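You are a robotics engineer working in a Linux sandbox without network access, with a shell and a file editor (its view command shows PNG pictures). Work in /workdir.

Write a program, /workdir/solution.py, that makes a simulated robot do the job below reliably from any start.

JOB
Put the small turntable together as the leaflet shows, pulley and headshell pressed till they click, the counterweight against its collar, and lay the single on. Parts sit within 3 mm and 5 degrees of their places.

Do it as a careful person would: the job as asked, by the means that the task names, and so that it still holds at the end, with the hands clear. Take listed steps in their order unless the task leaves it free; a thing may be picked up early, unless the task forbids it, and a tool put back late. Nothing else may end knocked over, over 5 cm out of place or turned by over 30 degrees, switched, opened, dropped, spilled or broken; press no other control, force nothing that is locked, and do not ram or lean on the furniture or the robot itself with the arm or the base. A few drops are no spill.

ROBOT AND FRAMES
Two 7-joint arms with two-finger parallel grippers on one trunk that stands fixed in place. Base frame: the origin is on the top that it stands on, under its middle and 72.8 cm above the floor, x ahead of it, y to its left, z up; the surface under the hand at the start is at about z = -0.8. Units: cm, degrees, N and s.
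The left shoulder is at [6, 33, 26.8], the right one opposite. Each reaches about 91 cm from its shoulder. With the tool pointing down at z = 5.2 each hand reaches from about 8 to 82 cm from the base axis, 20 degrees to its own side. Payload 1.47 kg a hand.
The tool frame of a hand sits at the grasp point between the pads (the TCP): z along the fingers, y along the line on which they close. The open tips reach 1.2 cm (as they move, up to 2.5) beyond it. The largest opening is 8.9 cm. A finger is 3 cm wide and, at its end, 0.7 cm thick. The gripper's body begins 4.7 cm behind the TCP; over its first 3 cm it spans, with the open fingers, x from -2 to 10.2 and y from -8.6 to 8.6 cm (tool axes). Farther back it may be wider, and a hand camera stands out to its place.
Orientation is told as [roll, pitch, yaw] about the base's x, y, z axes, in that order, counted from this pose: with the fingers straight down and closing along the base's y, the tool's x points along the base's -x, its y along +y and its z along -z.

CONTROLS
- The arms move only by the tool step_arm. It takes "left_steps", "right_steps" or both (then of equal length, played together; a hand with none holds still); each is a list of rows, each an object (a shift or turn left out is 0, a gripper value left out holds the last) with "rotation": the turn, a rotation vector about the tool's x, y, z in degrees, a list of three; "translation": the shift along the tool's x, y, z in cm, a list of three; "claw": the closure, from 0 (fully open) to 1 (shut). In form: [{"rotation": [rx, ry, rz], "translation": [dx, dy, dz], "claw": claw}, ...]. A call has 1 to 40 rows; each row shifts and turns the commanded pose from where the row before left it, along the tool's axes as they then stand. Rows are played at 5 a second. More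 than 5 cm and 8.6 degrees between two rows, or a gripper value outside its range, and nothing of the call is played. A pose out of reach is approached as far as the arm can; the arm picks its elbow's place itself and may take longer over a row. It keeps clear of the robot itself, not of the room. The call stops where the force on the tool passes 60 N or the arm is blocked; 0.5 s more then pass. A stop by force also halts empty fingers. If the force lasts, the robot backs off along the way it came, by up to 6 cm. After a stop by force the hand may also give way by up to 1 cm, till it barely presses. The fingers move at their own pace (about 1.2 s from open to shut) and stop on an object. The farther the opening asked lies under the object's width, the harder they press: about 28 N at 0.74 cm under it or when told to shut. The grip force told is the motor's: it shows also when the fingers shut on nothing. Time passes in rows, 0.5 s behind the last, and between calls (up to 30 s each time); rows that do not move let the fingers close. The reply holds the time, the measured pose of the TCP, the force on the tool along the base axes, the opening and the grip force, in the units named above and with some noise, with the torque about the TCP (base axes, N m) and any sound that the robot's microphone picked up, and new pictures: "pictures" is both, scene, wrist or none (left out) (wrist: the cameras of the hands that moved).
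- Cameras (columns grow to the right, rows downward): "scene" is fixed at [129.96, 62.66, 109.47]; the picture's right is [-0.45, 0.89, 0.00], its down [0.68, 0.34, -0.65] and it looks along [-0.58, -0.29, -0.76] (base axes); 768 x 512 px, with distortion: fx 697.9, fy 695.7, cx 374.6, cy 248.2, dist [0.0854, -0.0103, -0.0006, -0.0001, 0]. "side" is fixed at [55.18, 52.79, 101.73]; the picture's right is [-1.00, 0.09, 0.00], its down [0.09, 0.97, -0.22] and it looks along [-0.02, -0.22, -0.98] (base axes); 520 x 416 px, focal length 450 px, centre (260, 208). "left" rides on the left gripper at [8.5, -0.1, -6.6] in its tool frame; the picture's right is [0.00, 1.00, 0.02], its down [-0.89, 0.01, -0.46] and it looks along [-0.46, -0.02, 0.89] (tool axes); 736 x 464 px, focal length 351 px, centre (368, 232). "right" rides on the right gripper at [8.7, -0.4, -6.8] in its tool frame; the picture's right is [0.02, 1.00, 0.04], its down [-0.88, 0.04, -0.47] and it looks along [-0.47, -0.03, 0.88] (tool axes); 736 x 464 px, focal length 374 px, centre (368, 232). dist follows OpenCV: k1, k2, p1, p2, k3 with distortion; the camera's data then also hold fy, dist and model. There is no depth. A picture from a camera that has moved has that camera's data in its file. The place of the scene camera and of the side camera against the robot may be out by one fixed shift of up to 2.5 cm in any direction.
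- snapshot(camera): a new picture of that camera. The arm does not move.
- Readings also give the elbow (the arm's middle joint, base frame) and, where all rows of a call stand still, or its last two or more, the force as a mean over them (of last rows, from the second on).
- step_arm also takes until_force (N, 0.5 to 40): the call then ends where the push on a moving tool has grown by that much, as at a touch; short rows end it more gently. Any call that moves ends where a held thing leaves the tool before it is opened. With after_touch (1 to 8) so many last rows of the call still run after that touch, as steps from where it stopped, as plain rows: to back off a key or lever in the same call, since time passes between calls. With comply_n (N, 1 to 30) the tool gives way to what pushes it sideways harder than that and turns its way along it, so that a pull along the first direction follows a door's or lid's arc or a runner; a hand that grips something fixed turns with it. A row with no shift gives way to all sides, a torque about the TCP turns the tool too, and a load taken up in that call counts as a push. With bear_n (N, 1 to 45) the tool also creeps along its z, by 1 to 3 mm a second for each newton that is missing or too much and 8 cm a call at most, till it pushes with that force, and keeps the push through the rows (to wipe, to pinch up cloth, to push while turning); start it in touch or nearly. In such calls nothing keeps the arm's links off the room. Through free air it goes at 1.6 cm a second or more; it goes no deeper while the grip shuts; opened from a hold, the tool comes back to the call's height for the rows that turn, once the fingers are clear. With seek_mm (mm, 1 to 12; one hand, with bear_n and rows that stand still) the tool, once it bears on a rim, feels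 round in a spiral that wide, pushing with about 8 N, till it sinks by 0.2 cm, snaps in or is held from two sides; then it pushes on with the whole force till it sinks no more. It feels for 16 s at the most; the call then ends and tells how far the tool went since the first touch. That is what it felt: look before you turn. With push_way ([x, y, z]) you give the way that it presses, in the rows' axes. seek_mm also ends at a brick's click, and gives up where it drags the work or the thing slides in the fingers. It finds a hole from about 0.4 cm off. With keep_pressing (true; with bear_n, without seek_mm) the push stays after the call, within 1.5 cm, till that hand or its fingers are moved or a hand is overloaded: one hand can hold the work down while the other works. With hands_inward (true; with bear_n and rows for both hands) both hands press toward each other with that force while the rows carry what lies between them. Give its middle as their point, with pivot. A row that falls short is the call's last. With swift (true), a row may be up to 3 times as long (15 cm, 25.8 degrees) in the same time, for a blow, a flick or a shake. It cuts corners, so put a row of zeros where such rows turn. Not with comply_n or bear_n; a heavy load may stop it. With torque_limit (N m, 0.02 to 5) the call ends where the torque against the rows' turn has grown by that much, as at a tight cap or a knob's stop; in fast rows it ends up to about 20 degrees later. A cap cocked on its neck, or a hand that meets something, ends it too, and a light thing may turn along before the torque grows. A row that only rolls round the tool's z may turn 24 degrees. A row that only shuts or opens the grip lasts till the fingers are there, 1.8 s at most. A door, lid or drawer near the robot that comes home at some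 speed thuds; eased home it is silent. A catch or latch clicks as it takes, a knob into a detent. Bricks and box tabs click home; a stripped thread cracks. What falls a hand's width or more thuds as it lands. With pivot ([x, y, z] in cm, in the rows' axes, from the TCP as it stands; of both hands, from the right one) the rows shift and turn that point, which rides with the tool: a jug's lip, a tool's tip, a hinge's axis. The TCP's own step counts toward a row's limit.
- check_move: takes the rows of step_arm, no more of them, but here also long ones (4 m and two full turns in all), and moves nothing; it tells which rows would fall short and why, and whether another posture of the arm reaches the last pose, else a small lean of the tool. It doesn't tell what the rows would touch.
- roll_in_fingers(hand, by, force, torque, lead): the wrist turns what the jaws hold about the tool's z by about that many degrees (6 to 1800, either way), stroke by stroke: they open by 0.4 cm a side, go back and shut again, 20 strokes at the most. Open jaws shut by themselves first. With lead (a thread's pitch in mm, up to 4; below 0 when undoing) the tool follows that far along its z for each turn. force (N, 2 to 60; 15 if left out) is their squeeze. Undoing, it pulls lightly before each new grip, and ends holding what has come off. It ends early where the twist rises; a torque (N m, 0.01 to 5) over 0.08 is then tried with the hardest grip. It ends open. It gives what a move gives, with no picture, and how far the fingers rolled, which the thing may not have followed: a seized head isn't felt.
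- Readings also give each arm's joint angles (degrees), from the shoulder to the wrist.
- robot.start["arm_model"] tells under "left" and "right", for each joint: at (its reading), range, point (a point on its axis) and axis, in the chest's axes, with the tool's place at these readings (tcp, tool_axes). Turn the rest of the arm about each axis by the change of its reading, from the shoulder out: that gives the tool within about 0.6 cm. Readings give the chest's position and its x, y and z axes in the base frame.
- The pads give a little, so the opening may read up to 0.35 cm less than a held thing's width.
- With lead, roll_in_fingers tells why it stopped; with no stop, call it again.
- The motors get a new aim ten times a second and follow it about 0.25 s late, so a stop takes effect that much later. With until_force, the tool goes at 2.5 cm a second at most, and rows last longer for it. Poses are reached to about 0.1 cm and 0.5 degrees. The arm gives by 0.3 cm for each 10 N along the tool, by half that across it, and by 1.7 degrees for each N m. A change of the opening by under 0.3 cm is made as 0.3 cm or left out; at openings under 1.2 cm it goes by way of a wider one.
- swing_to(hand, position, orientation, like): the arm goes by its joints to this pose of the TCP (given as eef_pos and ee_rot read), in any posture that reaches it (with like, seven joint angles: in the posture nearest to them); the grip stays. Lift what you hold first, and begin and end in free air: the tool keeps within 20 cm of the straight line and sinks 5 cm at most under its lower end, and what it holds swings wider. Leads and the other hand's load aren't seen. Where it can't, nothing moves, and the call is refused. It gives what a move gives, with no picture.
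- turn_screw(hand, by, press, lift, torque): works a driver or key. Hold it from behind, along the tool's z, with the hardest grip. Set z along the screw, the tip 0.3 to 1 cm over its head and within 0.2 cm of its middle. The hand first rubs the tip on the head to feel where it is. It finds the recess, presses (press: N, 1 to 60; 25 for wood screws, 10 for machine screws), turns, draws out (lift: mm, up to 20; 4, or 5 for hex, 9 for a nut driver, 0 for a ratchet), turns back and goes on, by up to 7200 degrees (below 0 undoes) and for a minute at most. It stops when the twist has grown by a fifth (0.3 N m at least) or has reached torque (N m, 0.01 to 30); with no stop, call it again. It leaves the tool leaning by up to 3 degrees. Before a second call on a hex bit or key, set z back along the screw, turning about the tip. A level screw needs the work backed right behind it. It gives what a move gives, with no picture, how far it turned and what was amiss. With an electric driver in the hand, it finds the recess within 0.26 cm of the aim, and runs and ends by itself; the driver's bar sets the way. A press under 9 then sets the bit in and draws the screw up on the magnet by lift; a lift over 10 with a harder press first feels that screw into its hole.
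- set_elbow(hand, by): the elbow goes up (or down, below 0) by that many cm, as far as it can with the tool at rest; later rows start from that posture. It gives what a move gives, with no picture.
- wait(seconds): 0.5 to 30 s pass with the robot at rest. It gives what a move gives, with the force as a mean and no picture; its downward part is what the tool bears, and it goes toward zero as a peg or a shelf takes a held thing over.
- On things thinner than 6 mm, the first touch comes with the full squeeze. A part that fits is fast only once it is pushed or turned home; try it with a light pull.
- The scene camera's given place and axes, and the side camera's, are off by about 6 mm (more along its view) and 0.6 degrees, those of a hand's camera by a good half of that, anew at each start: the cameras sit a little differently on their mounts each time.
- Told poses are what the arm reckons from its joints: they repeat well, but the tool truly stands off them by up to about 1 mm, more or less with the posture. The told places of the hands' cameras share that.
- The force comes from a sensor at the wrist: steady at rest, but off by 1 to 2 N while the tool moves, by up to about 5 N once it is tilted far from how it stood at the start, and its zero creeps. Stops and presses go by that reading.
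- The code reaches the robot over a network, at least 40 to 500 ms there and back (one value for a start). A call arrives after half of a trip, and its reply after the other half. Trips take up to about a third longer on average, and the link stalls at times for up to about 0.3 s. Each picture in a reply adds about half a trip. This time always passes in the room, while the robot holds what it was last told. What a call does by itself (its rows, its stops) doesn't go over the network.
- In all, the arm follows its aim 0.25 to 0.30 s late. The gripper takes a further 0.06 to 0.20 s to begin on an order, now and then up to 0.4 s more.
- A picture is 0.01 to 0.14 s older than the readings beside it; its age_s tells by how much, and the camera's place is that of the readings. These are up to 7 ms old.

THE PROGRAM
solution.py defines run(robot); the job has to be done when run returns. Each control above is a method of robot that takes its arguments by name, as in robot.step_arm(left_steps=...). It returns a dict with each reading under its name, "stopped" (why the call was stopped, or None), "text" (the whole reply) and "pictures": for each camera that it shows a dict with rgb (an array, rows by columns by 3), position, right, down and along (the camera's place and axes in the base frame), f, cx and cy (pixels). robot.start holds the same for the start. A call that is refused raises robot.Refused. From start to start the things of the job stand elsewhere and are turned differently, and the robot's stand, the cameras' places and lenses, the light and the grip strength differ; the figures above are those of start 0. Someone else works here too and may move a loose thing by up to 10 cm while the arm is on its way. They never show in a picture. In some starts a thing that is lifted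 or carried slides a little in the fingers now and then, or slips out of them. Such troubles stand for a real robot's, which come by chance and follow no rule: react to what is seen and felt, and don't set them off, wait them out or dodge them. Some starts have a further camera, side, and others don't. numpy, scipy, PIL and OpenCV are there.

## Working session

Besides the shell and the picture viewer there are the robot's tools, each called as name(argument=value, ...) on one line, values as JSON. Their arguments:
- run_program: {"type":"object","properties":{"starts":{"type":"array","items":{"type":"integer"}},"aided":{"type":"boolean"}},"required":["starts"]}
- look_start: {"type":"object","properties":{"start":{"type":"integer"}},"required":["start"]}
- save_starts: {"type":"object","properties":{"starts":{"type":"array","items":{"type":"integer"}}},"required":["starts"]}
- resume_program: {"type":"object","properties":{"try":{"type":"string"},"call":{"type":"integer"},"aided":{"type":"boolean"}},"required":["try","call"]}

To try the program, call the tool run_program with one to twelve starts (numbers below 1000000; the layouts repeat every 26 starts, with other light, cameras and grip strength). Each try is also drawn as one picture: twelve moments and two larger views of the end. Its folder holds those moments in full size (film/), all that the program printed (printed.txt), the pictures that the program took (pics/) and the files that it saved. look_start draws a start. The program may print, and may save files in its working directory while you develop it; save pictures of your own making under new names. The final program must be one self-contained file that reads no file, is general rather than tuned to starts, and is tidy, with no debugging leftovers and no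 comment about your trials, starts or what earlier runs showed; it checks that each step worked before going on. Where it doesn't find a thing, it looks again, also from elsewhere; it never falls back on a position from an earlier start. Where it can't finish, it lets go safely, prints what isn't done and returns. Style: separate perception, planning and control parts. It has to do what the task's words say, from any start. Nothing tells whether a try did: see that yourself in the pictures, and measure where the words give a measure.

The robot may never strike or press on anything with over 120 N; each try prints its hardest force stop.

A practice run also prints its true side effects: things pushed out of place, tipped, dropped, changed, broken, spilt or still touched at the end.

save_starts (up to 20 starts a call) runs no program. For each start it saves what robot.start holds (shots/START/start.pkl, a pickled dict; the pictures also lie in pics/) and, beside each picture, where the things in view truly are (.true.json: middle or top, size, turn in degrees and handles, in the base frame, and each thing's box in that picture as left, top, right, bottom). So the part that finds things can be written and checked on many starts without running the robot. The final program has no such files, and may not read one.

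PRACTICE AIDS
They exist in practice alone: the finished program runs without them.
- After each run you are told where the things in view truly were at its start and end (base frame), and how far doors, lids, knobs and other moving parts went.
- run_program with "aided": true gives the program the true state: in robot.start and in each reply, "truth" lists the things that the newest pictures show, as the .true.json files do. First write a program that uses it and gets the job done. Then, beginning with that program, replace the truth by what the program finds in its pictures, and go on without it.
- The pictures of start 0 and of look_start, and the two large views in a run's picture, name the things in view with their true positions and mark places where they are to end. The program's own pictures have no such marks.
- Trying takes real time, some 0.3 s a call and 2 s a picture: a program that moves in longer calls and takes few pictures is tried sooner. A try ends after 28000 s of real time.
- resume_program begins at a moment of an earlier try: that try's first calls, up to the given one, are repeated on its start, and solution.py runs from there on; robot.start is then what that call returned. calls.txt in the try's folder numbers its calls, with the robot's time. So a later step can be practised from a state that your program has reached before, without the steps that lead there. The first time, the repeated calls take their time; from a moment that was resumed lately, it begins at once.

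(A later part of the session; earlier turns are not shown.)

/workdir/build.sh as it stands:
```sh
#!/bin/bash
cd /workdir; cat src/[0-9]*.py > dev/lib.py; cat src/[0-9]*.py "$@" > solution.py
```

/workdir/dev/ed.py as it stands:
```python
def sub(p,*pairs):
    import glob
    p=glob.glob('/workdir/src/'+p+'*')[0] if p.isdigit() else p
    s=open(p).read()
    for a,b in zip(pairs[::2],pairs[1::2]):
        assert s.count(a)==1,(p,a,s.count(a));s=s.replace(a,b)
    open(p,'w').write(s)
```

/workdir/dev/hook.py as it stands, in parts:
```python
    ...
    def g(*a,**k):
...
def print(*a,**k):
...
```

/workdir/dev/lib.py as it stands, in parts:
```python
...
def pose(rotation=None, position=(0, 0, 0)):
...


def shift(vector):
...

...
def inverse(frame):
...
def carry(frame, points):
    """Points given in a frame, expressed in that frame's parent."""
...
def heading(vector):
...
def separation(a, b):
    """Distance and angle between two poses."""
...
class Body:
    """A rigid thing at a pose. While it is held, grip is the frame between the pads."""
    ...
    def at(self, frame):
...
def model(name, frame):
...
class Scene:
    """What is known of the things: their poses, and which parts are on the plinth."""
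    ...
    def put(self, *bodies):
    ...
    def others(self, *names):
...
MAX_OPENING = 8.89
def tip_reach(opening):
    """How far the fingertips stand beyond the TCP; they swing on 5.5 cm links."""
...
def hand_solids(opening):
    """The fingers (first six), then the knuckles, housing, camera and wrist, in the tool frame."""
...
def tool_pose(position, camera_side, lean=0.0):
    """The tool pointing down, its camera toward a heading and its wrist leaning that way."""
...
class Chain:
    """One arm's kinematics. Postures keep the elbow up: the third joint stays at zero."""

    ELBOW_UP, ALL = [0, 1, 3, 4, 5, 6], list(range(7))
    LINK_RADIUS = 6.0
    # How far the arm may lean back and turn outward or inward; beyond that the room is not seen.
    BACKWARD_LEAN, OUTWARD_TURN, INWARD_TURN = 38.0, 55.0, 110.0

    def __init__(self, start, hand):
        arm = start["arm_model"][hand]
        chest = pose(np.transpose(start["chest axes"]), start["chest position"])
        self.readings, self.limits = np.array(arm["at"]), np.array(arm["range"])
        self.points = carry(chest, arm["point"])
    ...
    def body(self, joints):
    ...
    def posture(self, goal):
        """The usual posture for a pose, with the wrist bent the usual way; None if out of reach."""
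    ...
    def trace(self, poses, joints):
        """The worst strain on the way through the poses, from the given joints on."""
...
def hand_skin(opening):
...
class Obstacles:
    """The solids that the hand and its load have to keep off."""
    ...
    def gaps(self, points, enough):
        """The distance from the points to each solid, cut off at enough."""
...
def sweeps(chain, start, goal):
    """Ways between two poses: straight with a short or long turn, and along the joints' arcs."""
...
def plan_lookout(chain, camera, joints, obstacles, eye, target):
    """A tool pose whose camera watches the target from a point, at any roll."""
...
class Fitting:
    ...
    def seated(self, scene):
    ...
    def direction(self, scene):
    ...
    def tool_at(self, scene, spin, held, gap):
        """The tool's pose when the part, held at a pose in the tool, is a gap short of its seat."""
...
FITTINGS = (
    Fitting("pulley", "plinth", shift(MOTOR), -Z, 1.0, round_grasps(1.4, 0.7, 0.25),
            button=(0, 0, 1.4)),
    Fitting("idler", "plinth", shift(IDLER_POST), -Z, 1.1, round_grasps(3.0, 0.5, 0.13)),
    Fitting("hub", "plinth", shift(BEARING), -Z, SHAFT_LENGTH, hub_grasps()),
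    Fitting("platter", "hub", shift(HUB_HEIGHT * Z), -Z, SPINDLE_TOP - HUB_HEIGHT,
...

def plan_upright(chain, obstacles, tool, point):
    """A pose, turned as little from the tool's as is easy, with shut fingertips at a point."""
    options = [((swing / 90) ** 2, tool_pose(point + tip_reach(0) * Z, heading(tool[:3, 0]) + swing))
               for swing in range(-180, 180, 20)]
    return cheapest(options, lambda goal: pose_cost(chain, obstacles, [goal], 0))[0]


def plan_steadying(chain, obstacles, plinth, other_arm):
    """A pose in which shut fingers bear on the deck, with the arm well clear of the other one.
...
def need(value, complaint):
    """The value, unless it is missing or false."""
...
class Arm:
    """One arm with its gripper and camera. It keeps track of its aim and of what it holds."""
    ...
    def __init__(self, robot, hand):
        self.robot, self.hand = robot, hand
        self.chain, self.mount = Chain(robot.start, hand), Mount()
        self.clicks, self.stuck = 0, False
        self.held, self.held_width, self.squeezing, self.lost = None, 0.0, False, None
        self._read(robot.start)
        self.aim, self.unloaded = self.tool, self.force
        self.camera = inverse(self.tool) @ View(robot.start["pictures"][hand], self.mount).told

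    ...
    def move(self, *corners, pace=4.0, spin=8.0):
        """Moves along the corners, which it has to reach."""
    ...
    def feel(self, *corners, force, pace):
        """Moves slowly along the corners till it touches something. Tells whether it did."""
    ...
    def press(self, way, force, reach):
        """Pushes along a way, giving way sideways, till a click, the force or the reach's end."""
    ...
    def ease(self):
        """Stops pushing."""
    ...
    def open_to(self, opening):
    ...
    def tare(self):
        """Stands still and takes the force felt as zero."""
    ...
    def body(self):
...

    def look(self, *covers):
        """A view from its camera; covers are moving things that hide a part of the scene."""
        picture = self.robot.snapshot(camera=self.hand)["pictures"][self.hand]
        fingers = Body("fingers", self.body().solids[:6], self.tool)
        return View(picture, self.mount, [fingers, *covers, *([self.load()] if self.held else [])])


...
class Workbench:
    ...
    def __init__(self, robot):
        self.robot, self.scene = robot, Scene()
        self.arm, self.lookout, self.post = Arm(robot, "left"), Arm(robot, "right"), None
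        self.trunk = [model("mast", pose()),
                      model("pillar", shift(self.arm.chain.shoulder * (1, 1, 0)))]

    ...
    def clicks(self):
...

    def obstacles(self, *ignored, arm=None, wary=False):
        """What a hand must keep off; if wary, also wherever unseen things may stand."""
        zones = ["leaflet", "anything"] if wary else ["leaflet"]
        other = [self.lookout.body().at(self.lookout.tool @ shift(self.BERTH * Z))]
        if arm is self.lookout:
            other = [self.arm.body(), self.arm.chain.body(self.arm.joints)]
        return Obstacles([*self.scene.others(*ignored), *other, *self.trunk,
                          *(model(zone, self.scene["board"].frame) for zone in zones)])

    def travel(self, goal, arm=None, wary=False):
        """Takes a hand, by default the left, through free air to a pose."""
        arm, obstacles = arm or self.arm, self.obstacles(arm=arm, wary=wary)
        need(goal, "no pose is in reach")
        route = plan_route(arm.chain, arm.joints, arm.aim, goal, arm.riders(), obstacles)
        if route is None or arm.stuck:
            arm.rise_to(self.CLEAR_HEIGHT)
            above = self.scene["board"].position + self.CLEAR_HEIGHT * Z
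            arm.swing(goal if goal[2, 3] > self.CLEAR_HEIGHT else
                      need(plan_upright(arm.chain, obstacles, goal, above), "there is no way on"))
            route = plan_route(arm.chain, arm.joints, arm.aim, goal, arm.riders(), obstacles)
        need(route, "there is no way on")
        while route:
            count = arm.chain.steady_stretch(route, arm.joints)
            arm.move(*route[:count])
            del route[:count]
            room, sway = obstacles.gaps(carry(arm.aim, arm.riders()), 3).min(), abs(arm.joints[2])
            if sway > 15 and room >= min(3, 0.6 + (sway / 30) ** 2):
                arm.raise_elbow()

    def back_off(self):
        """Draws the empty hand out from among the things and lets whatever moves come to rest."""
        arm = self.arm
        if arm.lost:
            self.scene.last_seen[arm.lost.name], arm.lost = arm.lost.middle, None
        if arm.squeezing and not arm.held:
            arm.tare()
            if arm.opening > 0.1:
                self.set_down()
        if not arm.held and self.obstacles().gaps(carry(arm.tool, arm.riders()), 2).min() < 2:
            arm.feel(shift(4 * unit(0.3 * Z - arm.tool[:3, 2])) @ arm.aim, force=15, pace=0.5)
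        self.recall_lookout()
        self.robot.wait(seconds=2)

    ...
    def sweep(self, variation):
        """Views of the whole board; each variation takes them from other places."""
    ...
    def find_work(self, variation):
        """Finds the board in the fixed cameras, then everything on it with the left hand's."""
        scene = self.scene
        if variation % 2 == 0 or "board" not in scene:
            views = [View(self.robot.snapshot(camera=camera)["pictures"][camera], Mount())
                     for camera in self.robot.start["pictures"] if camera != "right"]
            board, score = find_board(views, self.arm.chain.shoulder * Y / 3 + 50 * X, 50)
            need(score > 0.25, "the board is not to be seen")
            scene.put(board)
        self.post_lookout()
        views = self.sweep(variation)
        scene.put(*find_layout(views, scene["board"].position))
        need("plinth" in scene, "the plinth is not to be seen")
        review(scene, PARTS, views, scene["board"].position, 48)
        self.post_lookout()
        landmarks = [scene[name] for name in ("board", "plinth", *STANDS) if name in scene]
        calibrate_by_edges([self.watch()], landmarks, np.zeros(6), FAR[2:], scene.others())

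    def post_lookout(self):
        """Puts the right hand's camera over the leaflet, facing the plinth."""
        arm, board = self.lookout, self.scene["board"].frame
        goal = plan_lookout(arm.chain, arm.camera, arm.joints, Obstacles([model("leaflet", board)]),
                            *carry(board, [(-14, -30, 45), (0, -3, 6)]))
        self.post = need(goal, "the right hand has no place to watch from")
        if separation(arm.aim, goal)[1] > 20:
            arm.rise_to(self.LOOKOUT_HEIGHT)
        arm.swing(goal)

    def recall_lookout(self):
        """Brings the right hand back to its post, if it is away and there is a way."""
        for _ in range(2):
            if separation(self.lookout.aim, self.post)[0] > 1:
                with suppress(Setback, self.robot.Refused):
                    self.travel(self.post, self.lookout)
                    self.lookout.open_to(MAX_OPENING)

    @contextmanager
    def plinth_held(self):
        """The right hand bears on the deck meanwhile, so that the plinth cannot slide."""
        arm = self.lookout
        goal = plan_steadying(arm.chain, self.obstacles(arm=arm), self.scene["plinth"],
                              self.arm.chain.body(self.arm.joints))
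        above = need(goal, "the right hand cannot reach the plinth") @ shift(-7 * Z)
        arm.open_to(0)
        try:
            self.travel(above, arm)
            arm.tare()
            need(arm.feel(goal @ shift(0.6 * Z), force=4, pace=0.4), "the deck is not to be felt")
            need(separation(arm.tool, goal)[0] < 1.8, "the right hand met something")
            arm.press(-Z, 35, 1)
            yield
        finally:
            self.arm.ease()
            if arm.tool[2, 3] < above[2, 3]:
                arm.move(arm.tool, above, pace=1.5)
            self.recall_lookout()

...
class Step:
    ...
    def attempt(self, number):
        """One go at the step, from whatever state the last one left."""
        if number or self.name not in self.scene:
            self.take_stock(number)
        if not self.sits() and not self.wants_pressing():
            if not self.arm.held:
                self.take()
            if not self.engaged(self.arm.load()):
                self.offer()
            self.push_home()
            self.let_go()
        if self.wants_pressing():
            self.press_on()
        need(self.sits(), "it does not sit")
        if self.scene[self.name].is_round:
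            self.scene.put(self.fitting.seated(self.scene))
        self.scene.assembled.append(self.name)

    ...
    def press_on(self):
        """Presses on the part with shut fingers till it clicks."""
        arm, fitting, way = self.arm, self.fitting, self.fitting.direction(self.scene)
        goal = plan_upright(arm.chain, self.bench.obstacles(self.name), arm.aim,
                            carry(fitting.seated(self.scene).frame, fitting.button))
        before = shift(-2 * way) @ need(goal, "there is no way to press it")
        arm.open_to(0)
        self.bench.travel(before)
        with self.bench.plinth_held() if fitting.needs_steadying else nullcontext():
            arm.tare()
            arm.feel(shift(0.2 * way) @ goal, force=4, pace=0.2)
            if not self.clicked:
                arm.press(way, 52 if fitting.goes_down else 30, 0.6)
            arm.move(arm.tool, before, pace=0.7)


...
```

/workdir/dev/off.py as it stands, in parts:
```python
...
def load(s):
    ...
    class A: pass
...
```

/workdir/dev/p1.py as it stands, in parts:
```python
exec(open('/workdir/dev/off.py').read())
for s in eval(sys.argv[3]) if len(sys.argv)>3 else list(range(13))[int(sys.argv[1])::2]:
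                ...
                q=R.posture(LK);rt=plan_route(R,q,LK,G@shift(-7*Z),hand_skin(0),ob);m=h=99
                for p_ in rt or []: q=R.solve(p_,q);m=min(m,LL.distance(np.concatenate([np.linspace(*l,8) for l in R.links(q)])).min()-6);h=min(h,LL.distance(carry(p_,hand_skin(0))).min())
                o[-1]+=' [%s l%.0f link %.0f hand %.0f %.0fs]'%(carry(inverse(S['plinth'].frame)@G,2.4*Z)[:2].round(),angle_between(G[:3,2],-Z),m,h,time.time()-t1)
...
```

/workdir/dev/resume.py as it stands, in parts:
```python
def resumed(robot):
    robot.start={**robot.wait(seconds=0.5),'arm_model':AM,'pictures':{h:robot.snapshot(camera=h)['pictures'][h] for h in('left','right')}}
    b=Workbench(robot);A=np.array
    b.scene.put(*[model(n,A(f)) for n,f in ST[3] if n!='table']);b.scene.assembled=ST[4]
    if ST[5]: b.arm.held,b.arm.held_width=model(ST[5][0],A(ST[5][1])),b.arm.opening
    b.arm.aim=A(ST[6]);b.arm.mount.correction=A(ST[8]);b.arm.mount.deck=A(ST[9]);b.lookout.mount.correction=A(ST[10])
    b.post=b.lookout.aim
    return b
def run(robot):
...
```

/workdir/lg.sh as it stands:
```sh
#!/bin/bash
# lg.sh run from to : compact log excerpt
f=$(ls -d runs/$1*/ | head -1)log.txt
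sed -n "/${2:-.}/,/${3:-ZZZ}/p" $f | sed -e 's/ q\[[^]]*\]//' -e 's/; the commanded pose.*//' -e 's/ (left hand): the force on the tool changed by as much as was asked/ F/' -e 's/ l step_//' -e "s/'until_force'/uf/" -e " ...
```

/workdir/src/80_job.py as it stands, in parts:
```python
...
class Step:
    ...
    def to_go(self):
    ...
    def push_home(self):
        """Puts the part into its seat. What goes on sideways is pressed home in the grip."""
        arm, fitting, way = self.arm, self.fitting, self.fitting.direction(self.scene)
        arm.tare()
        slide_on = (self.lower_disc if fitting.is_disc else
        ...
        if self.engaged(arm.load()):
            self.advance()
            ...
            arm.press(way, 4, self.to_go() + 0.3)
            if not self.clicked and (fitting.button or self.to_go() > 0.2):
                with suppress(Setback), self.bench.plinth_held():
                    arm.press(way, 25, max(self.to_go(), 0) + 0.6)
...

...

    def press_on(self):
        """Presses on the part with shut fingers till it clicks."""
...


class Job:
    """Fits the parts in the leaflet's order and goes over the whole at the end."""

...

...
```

```bash
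cd /workdir && W=170 ./lg.sh 028 | awk '/attempt 0 headshell/{f=1} f' | grep -v "^best_fit\|^wide_fit\|^-- measure" | awk '/r step_ 1 /{c++; if(c>2)next} {print}' | head -120
```

```text
==== -- attempt 0 headshell @189
sits: False [-18.39  35.26] 
-- take headshell @189
plan_picking: grasp 0 side 162 cost 4.6 
  #190 359.0 1  p[69.38,29.93,15.23] r[0.1,-0.4,93.5] F[-0.3,0.0,-0.3] w3.96 
  #191 367.3 36  p[42.52,31.14,10.96] r[0.1,0.1,-18.1] F[-0.4,0.0,0.1] w3.96 
track_part: headshell [36.99 32.53  1.22] tilt 0.0 yaw -17.7 ERR [-0.01 -0.07  0.02] (tilt 90 yaw 72.0) 
  #193 369.3 1  p[42.54,31.18,10.97] r[0.1,0.1,-18.1] F[-0.3,0.0,0.1] w2.76 
  #194 371.1 5  p[35.85,31.98,5.87] r[0.1,0.1,-17.7] F[0.0,-0.1,-0.1] w2.76 
track_part: headshell [37.   32.55  1.23] tilt 0.0 yaw -18.1 ERR [-0.   -0.05  0.03] (tilt 90 yaw 72.0) 
  #196 372.8 1  p[35.88,32.0,5.89] r[0.1,0.1,-17.6] F[-0.2,0.0,-0.1] w2.76 
  #197 373.8 1  p[35.91,32.16,5.9] r[0.1,0.1,-18.1] F[0.0,-0.2,-0.2] w2.76 
  #198 376.6 10 {uf: 7} p[35.89,32.16,2.92] r[0.1,0.1,-18.1] F[-0.4,0.3,0.2] w2.76 
  #199 378.3 1  p[35.89,32.17,2.93] r[-0.2,-0.3,-18.1] F[-0.3,0.2,0.6] w1.56 
  #200 379.8 3  p[35.89,32.17,2.93] r[-0.2,-0.3,-18.1] F[-0.3,0.2,0.5] w1.56 
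  ~ headshell [37.0, 32.5, 1.2] -> [36.9, 32.6, 5.2] 72.0 90
  #201 382.1 7  p[35.87,32.18,6.93] r[-0.2,-0.3,-18.1] F[0.1,-0.1,-0.2] w1.56 
-- offer headshell @201
  ~ headshell [36.9, 32.6, 5.2] -> [72.2, 9.7, 16.3] 3.0 91
  #202 386.0 15  p[71.4,10.58,18.01] r[0.0,0.4,-86.8] F[-0.1,0.0,-0.2] w1.56 
measure_load: headshell [72.15  9.78 16.32] tilt 0.4 yaw -86.8 ERR [-0.05 -0.02  0.02] (tilt 91 yaw 3.0) | held [-1.33  0.    1.31] [ 0.  0. -1.] 
  ~ headshell [72.2, 9.8, 16.3] -> [70.9, 11.9, 9.0] 3.0 91
  #204 388.4 4  p[70.19,12.78,10.74] r[0.0,0.3,-86.7] F[-0.1,0.0,0.2] w1.56 
measure_load: headshell [70.94 11.92  9.1 ] tilt 0.3 yaw -86.7 ERR [-0.06  0.02 -0.  ] (tilt 91 yaw 3.0) | held [-1.39  0.    1.27] [ 0.  0. -1.] 
  ~ headshell [71.0, 11.9, 9.1] -> [70.9, 12.7, 9.2] 3.0 91
  #206 391.1 2  p[70.16,13.53,10.95] r[0.1,0.3,-87.2] F[-0.1,-0.1,0.0] w1.56 
  #207 392.1 1  p[70.17,13.66,10.79] r[0.1,0.3,-86.6] F[-0.2,-0.2,-0.4] w1.56 
  #208 393.2 1  p[70.28,13.66,10.9] r[0.0,-0.1,-87.0] F[0.2,0.1,-0.2] w1.56 
  #209 394.3 1  p[70.26,13.66,10.83] r[0.0,0.0,-87.0] F[0.1,-0.1,-0.3] w1.56 
  #210 395.4 1  p[70.14,13.58,10.82] r[-0.1,0.0,-87.0] F[0.0,-0.2,-0.2] w1.56 
-- push_home headshell @210
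  #211 396.8 3  p[70.15,13.59,10.82] r[0.0,0.0,-87.0] F[0.0,-0.2,-0.2] w1.56 
  #212 397.9 1  p[70.15,13.59,10.82] r[0.0,0.0,-87.0] F[-0.1,-0.2,-0.1] w1.56 
  #213 398.9 1  p[70.21,13.75,10.81] r[0.0,0.0,-87.0] F[0.0,-0.1,-0.2] w1.56 
to_go: 1.01 
  ~ headshell [71.0, 12.9, 9.1] -> [70.8, 13.9, 9.2] 3.0 91
  #214 402.6 14 {uf: 4} p[70.1,14.68,10.92] r[-0.2,0.2,-86.6] F[0.3,-2.8,0.1] w1.56 
to_go: 0.08 
  #215 403.6 1  p[70.14,14.72,10.9] r[-0.2,0.1,-86.7] F[-0.1,-3.6,0.9] w1.56 
  #216 404.7 1  p[70.1,14.72,10.93] r[-0.2,0.1,-86.7] F[0.6,-4.1,-0.1] w1.56 
  #217 405.7 1  p[70.12,14.72,10.91] r[-0.2,0.0,-86.7] F[0.3,-4.5,0.2] w1.56 
  #218 429.5 r step_ 1  p[50.58,-6.87,35.54] r[40.3,34.9,-35.2] F[-1.3,-0.9,-0.4] w0.0 
  #219 433.6 r step_ 16  p[56.82,8.92,27.78] r[-0.3,14.8,-90.1] F[-0.2,0.0,-0.3] w0.0 right hand out of reach, approached as far as the arm can: row 12 (row 12: the arm w
  #220 435.0 3  p[70.12,14.75,10.91] r[-0.2,0.1,-86.7] F[0.0,-1.2,-0.1] w1.56 
  #221 437.7 r swing 0  p[50.6,-6.84,35.54] r[40.5,34.6,-35.1] F[-0.9,-0.8,-0.3] w0.0 
  #222 438.8 r step_ 1  p[50.6,-6.83,35.56] r[40.4,34.6,-35.1] F[-0.9,-0.9,-0.3] w0.0 
-- let_go headshell @223
  ~ headshell [70.8, 13.9, 9.2] -> [70.9, 13.7, 9.0] 3.0 96
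  #224 442.5 1  p[70.12,14.75,10.91] r[-0.3,0.1,-86.6] F[-0.2,0.1,-0.3] w2.56 
  #225 444.8 7  p[70.14,14.78,14.91] r[-0.2,0.1,-86.7] F[-0.1,0.0,-0.3] w2.56 
-- press_on headshell @226
  #227 447.1 1  p[70.14,14.79,14.88] r[-0.3,0.1,-86.7] F[0.1,0.2,-0.2] w0.0 
  #228 449.2 6  p[70.46,8.45,11.08] r[-0.3,0.0,-106.4] F[0.0,0.2,0.0] w0.0 
!! headshell: there is no way on
==== -- attempt 1 headshell @229
  #230 481.6 3  p[70.45,8.43,11.1] r[-0.3,0.0,-106.4] F[-0.1,0.0,0.0] w0.0 
  #231 484.6 11 {uf: 15} p[70.47,8.45,15.05] r[-0.3,0.0,-106.4] F[-0.2,-0.1,0.1] w0.0 
  #232 487.4 l wait 0 {'seconds': 2} p[70.48,8.46,15.05] r[-0.3,0.0,-106.4] F[-0.3,-0.2,0.0] w0.0 
  #234 491.3 13  p[69.33,9.07,25.17] r[-4.5,2.7,168.8] F[-0.1,0.0,0.0] w0.0 
  #235 492.9 l swing 0  p[69.3,9.11,25.21] r[-4.3,3.0,168.6] F[-0.2,0.0,-0.2] w0.0 
  #236 494.9 6  p[68.97,9.43,28.68] r[-5.9,3.9,140.2] F[-0.1,-0.2,0.0] w0.0 
  #237 497.2 1  p[68.96,9.43,28.55] r[-5.8,3.9,140.3] F[-0.2,-0.3,-0.2] w8.88 
  #239 500.3 9  p[65.08,10.57,28.18] r[0.2,25.1,-169.9] F[0.0,-0.1,-0.1] w8.88 
  #241 503.7 10  p[70.24,19.22,28.18] r[14.9,-6.3,-122.2] F[-0.1,-0.1,0.0] w8.88 
sits: False [0.29 0.06] 
-- press_on headshell @242
  #243 507.2 1  p[70.25,19.26,28.17] r[14.9,-6.2,-122.2] F[0.1,-0.2,0.2] w0.0 
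  #244 509.7 8  p[70.4,8.44,11.12] r[0.1,0.0,-122.1] F[-0.2,-0.2,0.4] w0.0 
!! headshell: the right hand cannot reach the plinth
==== -- attempt 2 headshell @244
  #245 538.7 3  p[70.39,8.46,11.12] r[0.1,0.0,-122.1] F[0.0,-0.1,-0.1] w0.0 
  #246 541.8 11 {uf: 15} p[70.42,8.48,15.13] r[0.1,0.0,-122.1] F[-0.2,0.2,0.1] w0.0 
  #247 544.6 l wait 0 {'seconds': 2} p[70.42,8.48,15.12] r[0.1,0.0,-122.1] F[-0.2,0.1,0.2] w0.0 
  #249 547.4 7  p[71.43,17.18,28.55] r[12.4,-1.7,-141.2] F[-0.1,-0.1,0.0] w0.0 
  #250 549.7 1  p[71.44,17.19,28.51] r[12.4,-1.7,-141.2] F[-0.1,0.0,0.0] w8.88 
  #252 553.2 10  p[67.38,9.2,28.34] r[15.2,19.8,-84.4] F[-0.1,0.1,0.2] w8.88 
  #253 554.6 l swing 0  p[67.42,9.16,28.44] r[15.3,19.8,-84.1] F[0.1,0.0,-0.1] w8.88 
  #255 557.4 7  p[69.84,19.7,27.89] r[0.0,-9.9,-70.2] F[-0.2,-0.1,0.0] w8.88 
sits: False [0.33 0.11] 
-- press_on headshell @256
  #257 561.4 1  p[69.85,19.72,27.89] r[0.1,-9.8,-70.2] F[0.0,-0.1,0.0] w0.0 
  #258 563.9 8  p[70.41,8.43,11.12] r[-0.2,0.1,-89.9] F[-0.1,-0.2,0.2] w0.0 
  #260 599.6 r step_ 16  p[46.65,12.01,12.3] r[29.4,15.9,-116.0] F[1.7,-0.3,0.1] w0.0 
  #261 601.0 r step_ 3  p[46.65,12.02,12.31] r[29.4,15.9,-115.9] F[1.6,-0.4,0.2] w0.0 
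  #262 605.8 r step_ 22 {uf: 4} p[50.21,12.01,7.01] r[29.4,15.8,-115.9] F[1.6,-0.4,0.5] w0.0 stopped in row 20 (right hand): the force on the tool changed by as much as w
  #273 617.7 3  p[70.43,8.44,11.2] r[-0.1,0.0,-89.9] F[-0.1,-0.1,0.1] w0.0 
  #274 621.4 14 {uf: 4} p[70.32,10.29,11.35] r[0.0,-0.3,-89.9] F[-0.1,-3.9,0.9] w0.0 
  #275 622.4 1  p[70.28,10.32,11.37] r[0.0,-0.4,-90.0] F[0.6,-5.2,1.0] w0.0 
  #276 623.5 1  p[70.28,10.32,11.38] r[0.0,-0.4,-90.0] F[0.5,-5.0,0.9] w0.0 
  #277 624.6 1  p[70.23,10.35,11.47] r[0.0,-0.5,-90.1] F[0.6,-6.5,0.6] w0.0 
  #278 625.6 1  p[70.23,10.35,11.47] r[0.0,-0.5,-90.1] F[0.5,-6.4,0.5] w0.0 
  #279 626.7 1  p[70.25,10.37,11.48] r[0.0,-0.6,-90.1] F[0.1,-6.9,0.7] w0.0 
  #280 627.8 1  p[70.2,10.4,11.46] r[0.0,-0.6,-90.1] F[0.2,-7.6,0.6] w0.0 
  #281 628.8 1  p[70.24,10.45,11.54] r[0.0,-0.6,-90.1] F[1.2,-8.2,1.0] w0.0 heard: snap
  #282 631.0 7  p[70.43,8.4,11.14] r[-0.1,-0.1,-89.9] F[-0.1,0.0,-0.1] w0.0 
  #283 633.7 r step_ 9  p[46.48,11.97,12.24] r[29.3,15.9,-116.0] F[1.6,-0.3,-0.3] w0.0 
  #284 638.5 r step_ 16  p[50.47,-6.94,35.56] r[40.4,34.7,-35.1] F[-0.9,-0.7,-0.2] w0.0 
sits: True [0.33 0.11] 
==== -- attempt 0 adaptor @285
sits: False [-8.6  21.26] 
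-- take adaptor @285
plan_picking: grasp 4 side -59 cost 0.6 
  #286 644.7 1  p[70.42,8.41,11.15] r[-0.1,-0.1,-89.9] F[-0.1,0.0,0.0] w4.92 
  #287 649.3 18  p[67.24,34.25,17.01] r[7.3,1.1,157.9] F[0.1,-0.2,0.0] w4.92 
  #288 650.8 l swing 0  p[67.35,34.31,16.96] r[7.1,1.3,157.8] F[0.1,-0.9,0.2] w4.92 
  #289 653.4 9  p[66.29,43.0,9.93] r[9.5,1.8,120.4] F[-0.5,-0.1,0.2] w4.92 
track_part: adaptor [68.85 38.05  0.51] tilt 17.9 yaw -57.2 ERR [0.05 0.05 0.01] (tilt 20 yaw 60.0) 
  #291 655.0 1  p[66.31,43.0,9.98] r[9.5,1.8,120.4] F[0.0,-0.1,-0.1] w4.92 
  #292 656.6 4  p[69.24,38.93,5.58] r[9.2,0.6,120.5] F[-0.2,0.0,0.2] w4.92 
track_part: adaptor [68.85 38.02  0.55] tilt 19.1 yaw -57.0 ERR [0.05 0.02 0.05] (tilt 20 yaw 60.0) 
  #294 658.1 1  p[69.32,38.95,5.62] r[10.2,1.2,120.0] F[-0.1,0.1,0.0] w4.92 
  #295 661.0 10 {uf: 7} p[68.87,38.67,2.67] r[10.2,1.1,120.0] F[-0.2,-0.1,0.0] w4.92 
  #296 662.6 1  p[68.87,38.67,2.69] r[10.2,1.1,120.0] F[-0.4,-0.1,0.2] w3.72 
  #297 664.1 3  p[68.87,38.67,2.69] r[10.2,1.1,120.0] F[-0.3,-0.1,0.1] w3.72 
  ~ adaptor [68.8, 38.0, 0.5] -> [68.9, 38.1, 4.6] 60.0 20
  #298 666.3 7  p[68.92,38.69,6.74] r[10.1,1.2,120.0] F[-0.3,0.0,-0.7] w3.72 
-- offer adaptor @298
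  ~ adaptor [68.9, 38.1, 4.6] -> [54.1, 19.6, 17.5] 109.0 1
  #299 669.7 11  p[54.24,19.5,19.74] r[0.0,-15.5,168.3] F[-0.2,0.1,-1.0] w3.72 
measure_load: adaptor [54.15 19.55 17.51] tilt 0.5 yaw -11.7 ERR [-0.05 -0.05  0.01] (tilt 1 yaw 109.0) | held [ 0.5  -0.03  2.18] [-0.26  0.   -0.97] 
```

```bash
cd /workdir && cat > /tmp/e2.py <<'EOF'
exec(open('dev/ed.py').read())
sub('40','LINK_RADIUS = 6.0','LINK_RADIUS = 7.0')
sub('47','''def plan_upright(chain, obstacles, tool, point):
    """A pose, turned as little from the tool's as is easy, with shut fingertips at a point."""
    options = [((swing / 90) ** 2, tool_pose(point + tip_reach(0) * Z, heading(tool[:3, 0]) + swing))
               for swing in range(-180, 180, 20)]
''','''def plan_upright(chain, obstacles, side, point, step=20):
    """A pose with shut fingertips at a point and the camera as few steps from a side as is easy."""
    options = [((swing / 90) ** 2, tool_pose(point + tip_reach(0) * Z, heading(side) + swing))
               for swing in range(-180, 180, step)]
''')
sub('70','''            arm.swing(goal if goal[2, 3] > self.CLEAR_HEIGHT else
                      need(plan_upright(arm.chain, obstacles, goal, above), "there is no way on"))
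''','''            stage = plan_upright(arm.chain, obstacles, goal[:3, 0], above)
            arm.swing(goal if goal[2, 3] > self.CLEAR_HEIGHT else need(stage, "there is no way on"))
''')
sub('80','''        goal = plan_upright(arm.chain, self.bench.obstacles(self.name), arm.aim,
                            carry(fitting.seated(self.scene).frame, fitting.button))
''','''        side, step = (arm.aim[:3, 0], 20) if fitting.goes_down else (way, 180)
        goal = plan_upright(arm.chain, self.bench.obstacles(self.name), side,
                            carry(fitting.seated(self.scene).frame, fitting.button), step)
''','''        if self.scene[self.name].is_round:
''','''        if self.scene[self.name].is_round or self.clicked:
''')
EOF
python3 /tmp/e2.py; sed -i 's/min()-6)/min()-7)/' dev/p1.py; ./build.sh dev/dbg.py dev/hook.py; export OMP_NUM_THREADS=1 OPENBLAS_NUM_THREADS=1; (python3 dev/p1.py 0 hold [0,26] > /tmp/a0 2>&1 & python3 dev/p1.py 1 hold [52,5] > /tmp/a1 2>&1; wait); cat /tmp/a0 /tmp/a1
```

```text
0 78s cou g0 3.4/0.2 d16 [[ 2. -8.] l15 link 5 hand 6 19s] | hea g0 4.6/0.3 d17 [[-9. -8.] l33 link 4 hand 3 28s]
26 78s cou g0 3.4/0.2 d16 [[ 2. -8.] l15 link 5 hand 6 18s] | hea g0 4.6/0.3 d17 [[-9. -8.] l33 link 99 hand 99 30s]
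52 75s cou g0 3.4/0.2 d16 [[ 2. -8.] l15 link 5 hand 6 19s] | hea g0 4.6/0.3 d17 [[-9. -8.] l33 link 4 hand 3 26s]
5 71s cou g0 3.3/0.4 d16 [no hold] | hea g9 1.9/0.2 d17 [[3. 8.] l0 link 6 hand 6 9s]
```

```bash
cd /workdir && grep -n "LINK_RADIUS = \|def plan_upright" src/*.py && cat > /tmp/q1.py <<'EOF'
exec(open('/workdir/dev/off.py').read())
s=26
d,B=load(s);S=Scene();S.put(*B.values());L=Chain(d,'left');R=Chain(d,'right')
class RR: start=d
ra,la=Arm(RR,'right'),Arm(RR,'left');bd=S['board'].frame;LK=plan_lookout(R,ra.camera,ra.joints,Obstacles([model('leaflet',bd)]),*carry(bd,[(-14,-30,45),(0,-3,6)]))
for f in FITTINGS[:6]: S.put(f.seated(S));S.assembled.append(f.name)
f=FITTINGS[6];g=f.grasps[0]
T=f.tool_at(S,pose(),inverse(g.tool),0);LL=L.body(L.posture(T))
ob=Obstacles([*S.others(f.name),model('leaflet',S['board'].frame),Body('h',hand_solids(2.),T),LL])
G=plan_steadying(R,ob,S['plinth'],LL);A=G@shift(-7*Z);q=R.posture(LK)
print(q,R.posture(A),A[:3,3])
for m in (3,1.5,.75):
  needed=np.min([ob.gaps(carry(e,hand_skin(0)),m) for e in (LK,A)],0)-.1
  for sw in sweeps(R,LK,A):
    o=[]
    for h in A[2,3]+np.array([0,2,4,7,10,14,19,25]):
        P=[shift(max(h-fr[2,3],0)*Z)@fr for fr in sw]
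        gg=np.min([ob.gaps(carry(fr,hand_skin(0)),m)-needed for fr in P],0)
        o.append('%d:%.1f'%(gg.argmin(),gg.min()) if gg.min()<0 else 's%.1f'%R.trace([*P[1:],A],q))
    print(m,len(ob.solids),o)
EOF
OMP_NUM_THREADS=1 python3 /tmp/q1.py
```

```text
src/40_kinematics.py:15:    LINK_RADIUS = 7.0
src/47_handling.py:140:def plan_upright(chain, obstacles, side, point, step=20):
[  12.01   -5.19    0.    115.54   55.56   67.29 -141.55] [ 53.65  23.75   0.   110.67 -49.62  35.17  32.63] [46.7  12.04 12.21]
3 58 ['38:-2.7', '38:-2.7', '38:-2.7', '55:-3.6', '55:-6.5', '55:-9.8', '55:-9.7', '55:-6.3']
3 58 ['38:-2.1', '38:-2.1', '38:-2.1', '55:-3.7', '55:-6.5', '55:-9.8', '55:-9.7', '55:-6.3']
3 58 ['38:-2.3', '38:-2.3', '38:-2.3', '55:-3.6', '55:-6.5', '55:-9.8', '55:-9.6', '55:-6.3']
3 58 ['55:-9.7', '55:-9.7', '55:-9.7', '55:-9.8', '55:-9.7', '55:-9.8', '55:-9.8', '55:-6.3']
3 58 ['55:-9.6', '55:-9.6', '55:-9.6', '55:-9.6', '55:-9.6', '55:-9.8', '55:-9.7', '55:-6.3']
3 58 ['55:-9.8', '55:-9.8', '55:-9.7', '55:-9.7', '55:-9.7', '55:-9.8', '55:-9.8', '55:-6.8']
3 58 ['38:-4.9', '38:-4.9', '38:-4.9', '38:-4.9', '55:-6.5', '55:-9.8', '55:-9.8', '55:-6.3']
1.5 58 ['38:-1.2', '38:-1.2', '38:-1.2', '55:-2.1', '55:-5.0', '55:-8.3', '55:-8.2', '55:-4.8']
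1.5 58 ['38:-0.6', '38:-0.6', '38:-0.6', '55:-2.2', '55:-5.0', '55:-8.3', '55:-8.2', '55:-4.8']
1.5 58 ['38:-0.8', '38:-0.8', '38:-0.8', '55:-2.1', '55:-5.0', '55:-8.3', '55:-8.1', '55:-4.8']
1.5 58 ['55:-8.2', '55:-8.2', '55:-8.2', '55:-8.3', '55:-8.2', '55:-8.3', '55:-8.3', '55:-4.8']
1.5 58 ['55:-8.1', '55:-8.1', '55:-8.1', '55:-8.1', '55:-8.1', '55:-8.3', '55:-8.2', '55:-4.8']
1.5 58 ['55:-8.3', '55:-8.3', '55:-8.2', '55:-8.2', '55:-8.2', '55:-8.3', '55:-8.3', '55:-5.3']
1.5 58 ['38:-3.4', '38:-3.4', '38:-3.4', '38:-3.4', '55:-5.0', '55:-8.3', '55:-8.3', '55:-4.8']
0.75 58 ['38:-0.4', '38:-0.4', '38:-0.4', '55:-1.3', '55:-4.3', '55:-7.5', '55:-7.5', '55:-4.1']
0.75 58 ['sinf', 'sinf', 'sinf', '55:-1.4', '55:-4.3', '55:-7.5', '55:-7.4', '55:-4.1']
0.75 58 ['38:-0.0', '38:-0.0', '38:-0.0', '55:-1.3', '55:-4.3', '55:-7.5', '55:-7.4', '55:-4.1']
0.75 58 ['55:-7.4', '55:-7.4', '55:-7.4', '55:-7.5', '55:-7.5', '55:-7.5', '55:-7.5', '55:-4.1']
0.75 58 ['55:-7.4', '55:-7.4', '55:-7.4', '55:-7.4', '55:-7.4', '55:-7.5', '55:-7.4', '55:-4.1']
0.75 58 ['55:-7.6', '55:-7.6', '55:-7.5', '55:-7.5', '55:-7.4', '55:-7.6', '55:-7.5', '55:-4.6']
0.75 58 ['38:-2.7', '38:-2.7', '38:-2.7', '38:-2.7', '55:-4.3', '55:-7.5', '55:-7.5', '55:-4.1']
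```

```bash
cd /workdir && cat > /tmp/e2.py <<'EOF'
exec(open('dev/ed.py').read())
sub('60','''        self.aim, self.unloaded = self.tool, self.force
''','''        self.aim, self.post, self.unloaded = self.tool, self.tool, self.force
''','''    def look(self, *covers):''','''    def limbs(self):
        return self.chain.body(self.joints)

    def look(self, *covers):''')
sub('70','''        self.arm, self.lookout, self.post = Arm(robot, "left"), Arm(robot, "right"), None
''','''        self.arm, self.lookout = Arm(robot, "left"), Arm(robot, "right")
''','''    def obstacles(self, *ignored''','''    def partner(self, arm):
        return self.arm if arm is self.lookout else self.lookout

    def obstacles(self, *ignored''',
'''        other = [self.lookout.body().at(self.lookout.tool @ shift(self.BERTH * Z))]
        if arm is self.lookout:
            other = [self.arm.body(), self.arm.chain.body(self.arm.joints)]
        return Obstacles([*self.scene.others(*ignored), *other, *self.trunk,''','''        other = self.partner(arm)
        hand = other.body().at(other.tool @ shift(self.BERTH * Z))
        return Obstacles([*self.scene.others(*ignored), hand, other.limbs(), *self.trunk,''',
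'''        self.recall_lookout()
        self.robot.wait''','''        self.recall(self.lookout)
        self.robot.wait''',
'''        self.post = need(goal''','''        arm.post = need(goal''',
'''    def recall_lookout(self):
        """Brings the right hand back to its post, if it is away and there is a way."""
        for _ in range(2):
            if separation(self.lookout.aim, self.post)[0] > 1:
                with suppress(Setback, self.robot.Refused):
                    self.travel(self.post, self.lookout)
                    self.lookout.open_to(MAX_OPENING)
''','''    def recall(self, arm):
        """Brings an empty hand back to its post, if it is away and there is a way."""
        for _ in range(2):
            if separation(arm.aim, arm.post)[0] > 1:
                with suppress(Setback, self.robot.Refused):
                    self.travel(arm.post, arm)
                    arm.open_to(MAX_OPENING)
''','''    def plinth_held(self):
        """The right hand bears on the deck meanwhile, so that the plinth cannot slide."""
        arm = self.lookout
        goal = plan_steadying(arm.chain, self.obstacles(arm=arm), self.scene["plinth"],
                              self.arm.chain.body(self.arm.joints))
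        above = need(goal, "the right hand cannot reach the plinth")''','''    def plinth_held(self, pusher):
        """The pusher's partner bears on the deck meanwhile, so that the plinth cannot slide."""
        arm = self.partner(pusher)
        goal = plan_steadying(arm.chain, self.obstacles(arm=arm), self.scene["plinth"],
                              pusher.limbs())
        above = need(goal, "the other hand cannot reach the plinth")''',
'"the right hand met something"','"the other hand met something"',
'''            self.arm.ease()
''','''            pusher.ease()
''','''            self.recall_lookout()
''','''            self.recall(arm)
''')
sub('80','''            if not self.clicked and (fitting.button or self.to_go() > 0.2):
                with suppress(Setback), self.bench.plinth_held():''','''            stiff = not self.clicked if fitting.button else self.to_go() > 0.2
            if stiff and (self.pusher() is arm or not fitting.button):
                with suppress(Setback), self.bench.plinth_held(arm):''')
s=open('src/80_job.py').read()
a=s.index('    def press_on(self):');b=s.index('class Job:')
s=s[:a]+'''    def pusher(self):
        """The arm on whose side the push begins: it does not cross the one that steadies."""
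        return self.bench.lookout if self.fitting.direction(self.scene)[1] > 0.5 else self.arm

    def press_on(self):
        """Presses on the part with shut fingers till it clicks."""
        arm, bench, fitting = self.pusher(), self.bench, self.fitting
        way = fitting.direction(self.scene)
        side, step = (arm.aim[:3, 0], 20) if fitting.goes_down else (way, 180)
        bench.recall(bench.partner(arm))
        goal = plan_upright(arm.chain, bench.obstacles(self.name, arm=arm), side,
                            carry(fitting.seated(self.scene).frame, fitting.button), step)
        before = shift(-2 * way) @ need(goal, "there is no way to press it")
        arm.open_to(0)
        bench.travel(before, arm)
        with bench.plinth_held(arm) if fitting.needs_steadying else nullcontext():
            arm.tare()
            arm.feel(shift(0.2 * way) @ goal, force=4, pace=0.2)
            if not self.clicked:
                arm.press(way, 52 if fitting.goes_down else 30, 0.6)
            arm.move(arm.tool, before, pace=0.7)
        bench.recall(bench.lookout)


'''+s[b:]
open('src/80_job.py','w').write(s)
sub('dev/resume.py','    b.post=b.lookout.aim\n','    b.arm.post=tool_pose((40,50,26.4),180)\n')
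EOF
python3 /tmp/e2.py; cat dev/mkres.py; python3 - <<'EOF'
import pickle,glob
for s in (0,1,2,3,4,5,9,12,26,27,33):
    d=pickle.load(open(f'/workdir/shots/{s}/start.pkl','rb'));print(s,d['left_eef_pos'],d['left_ee_rot'])
EOF
python3 dev/mkres.py 028 push_home headshell
```

```text
import sys,pickle,glob,numpy as np
run,tag,name=sys.argv[1:4];nth=int(sys.argv[4]) if len(sys.argv)>4 else 0
ST=pickle.load(open(glob.glob(f'/workdir/runs/{run}*/log.pkl')[0],'rb'))[1]
st=[s for s in ST if s[1].startswith(tag) and s[2]==name][nth]
def L(x):
    if isinstance(x,np.ndarray): return x.tolist()
    if isinstance(x,(list,tuple)): return [L(y) for y in x]
    return x
am=pickle.load(open('/workdir/shots/0/start.pkl','rb'))['arm_model']
open('/workdir/dev/state.py','w').write('ST=%r\nAM=%r\n'%(L(st),am));print('call',st[0])
0 [40.0, 50.07, 26.38] [0.0, 0.0, 0.0]
1 [41.75, 48.59, 26.6] [-0.1, 0.0, 0.0]
2 [35.87, 49.7, 35.31] [0.0, 0.0, 0.0]
3 [32.52, 32.92, 36.3] [0.0, 0.0, 0.0]
4 [38.65, 51.09, 31.5] [0.0, 0.0, 0.0]
5 [37.32, 38.41, 29.6] [0.1, 0.0, -0.1]
9 [39.0, 34.27, 32.1] [0.0, 0.0, 0.0]
12 [41.01, 49.26, 28.09] [0.0, 0.0, 0.0]
26 [35.93, 43.5, 36.06] [-0.1, -0.1, 0.1]
27 [43.36, 40.95, 28.67] [0.0, 0.0, 0.0]
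33 [37.67, 44.49, 31.9] [-0.1, 0.0, 0.0]
call 210
```

```bash
cd /workdir && cat > /tmp/e2.py <<'EOF'
exec(open('dev/ed.py').read())
sub('70','''        views = self.sweep(variation)
        scene.put(''','''        views = self.sweep(variation)
        self.arm.post = self.arm.aim
        scene.put(''')
sub('dev/resume.py','tool_pose((40,50,26.4),180)','tool_pose((33,37,22),70)')
EOF
python3 /tmp/e2.py; ./build.sh dev/dbg.py dev/state.py dev/resume.py dev/hook.py; W=150 ./lg.sh 028 | sed -n 15,32p
```

```text
find_plinth: plinth [60.35 20.49  5.14] tilt 0.0 yaw 3.3 ERR [-0.05 -0.01  0.14] (tilt 0 yaw 3.0) 
best_fit: 0.92 platter [34.18 18.01  2.92] tilt 0.0 yaw 1.1 ERR [-0.02  0.01  0.12] (tilt 0 yaw 49.0) 
best_fit: 0.85 single [84.18 18.91  2.81] tilt 0.0 yaw 1.1 ERR [-0.02  0.01  0.11] (tilt 0 yaw 180.0) 
best_fit: 0.77 tone arm [22.09 22.59  4.26] tilt 0.0 yaw 91.1 ERR [-0.01 -0.01  0.06] (tilt 90 yaw -179.0) 
best_fit: 0.96 platter [34.17 18.    2.88] tilt 0.3 yaw 3.6 ERR [-0.03  0.    0.08] (tilt 0 yaw 49.0) 
best_fit: 0.87 single [84.18 18.95  2.8 ] tilt 0.4 yaw 0.3 ERR [-0.02  0.05  0.1 ] (tilt 0 yaw 180.0) 
best_fit: 0.80 tone arm [22.08 22.58  4.23] tilt 0.3 yaw 91.0 ERR [-0.02 -0.02  0.03] (tilt 90 yaw -179.0) 
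find_small_part: hub hub [82.83 33.85  2.75] tilt 0.0 yaw -0.0 ERR [0.03 0.05 0.05] (tilt 0 yaw -99.0) 
find_small_part: adaptor adaptor [68.81 37.97  0.55] tilt 18.8 yaw 0.1 ERR [ 0.01 -0.03  0.05] (tilt 20 yaw 60.0) 
find_small_part: headshell headshell [37.   32.52  1.22] tilt 0.0 yaw -18.3 ERR [ 0.   -0.08  0.02] (tilt 90 yaw 72.0) 
find_small_part: idler idler [59.58 36.11  0.65] tilt 0.0 yaw 0.0 ERR [-0.02  0.01  0.05] (tilt 0 yaw -173.0) 
find_small_part: counterweight counterweight [47.16 33.23  1.34] tilt 90.0 yaw 179.7 ERR [-0.04 -0.07  0.04] (tilt 90 yaw 180.0) 
find_small_part: pulley pulley [62.46 34.95  0.83] tilt 0.0 yaw -0.0 ERR [-0.04  0.05  0.03] (tilt 0 yaw 59.0) 
  #24 50.2 r swing 0  p[50.58,-6.85,35.56] r[40.3,34.9,-35.2] F[-1.8,-0.8,-1.0] w8.88 
==== -- attempt 0 pulley @25
sits: False [-5.62 21.49] 
-- take pulley @25
plan_picking: grasp 1 side -26 cost 3.1 (3s)
```

resume_program(try="028_start26", call=210, aided=true)

```text
start 26: the program ran to its end; ended at 661 s after 112 calls; force stops 0; side effects: none; picture: runs/029_start26/film.png
truly, at the start (base frame, cm): turntable plinth middle [60.4, 20.5, 5.0], turned 3.0 degrees; idler wheel middle [59.6, 36.1, 0.6], turned -173.0 degrees; platter hub middle [82.8, 33.8, 2.7], turned -99.0 degrees; teal platter middle [34.2, 18.0, 2.8], turned 49.0 degrees; tone arm middle [22.1, 22.6, 4.2], turned -179.0 degrees; counterweight middle [47.2, 33.3, 1.3], turned 180.0 degrees; centre adaptor middle [68.8, 38.0, 0.5], turned 60.0 degrees; vinyl single middle [84.2, 18.9, 2.7], turned 180.0 degrees; motor pulley middle [62.5, 34.9, 0.8], turned 59.0 degrees; headshell middle [37.0, 32.6, 1.2], turned 72.0 degrees; leaflet middle [60.3, -10.4, 12.5], turned 178.0 degrees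; red work board middle [58.3, 22.3, 2.5], turned -179.0 degrees
truly, at the end (base frame, cm): turntable plinth middle [60.4, 20.5, 5.0], turned 3.0 degrees; idler wheel middle [53.6, 17.7, 6.5], turned -137.0 degrees; platter hub middle [56.9, 20.3, 6.9], turned -46.0 degrees; teal platter middle [56.9, 20.3, 7.9], turned 31.0 degrees; tone arm middle [69.7, 23.2, 8.4], turned 3.0 degrees; counterweight middle [69.4, 29.6, 9.3], turned 3.0 degrees; centre adaptor middle [68.8, 38.0, 0.5], turned 60.0 degrees; vinyl single middle [84.2, 18.9, 2.7], turned 180.0 degrees; motor pulley middle [51.8, 16.3, 6.4], turned 119.0 degrees; headshell middle [70.9, 13.7, 9.0], turned 3.0 degrees; red work board middle [58.3, 22.3, 2.5], turned -179.0 degrees; leaflet middle [60.3, -10.4, 12.5], turned 178.0 degrees
headshell: there is no way to press it
headshell: there is no way to press it
headshell: there is no way to press it
headshell: there is no way to press it
headshell: there is no way to press it
headshell: there is no way to press it
headshell: there is no way to press it
headshell: there is no way to press it
headshell: there is no way to press it
```

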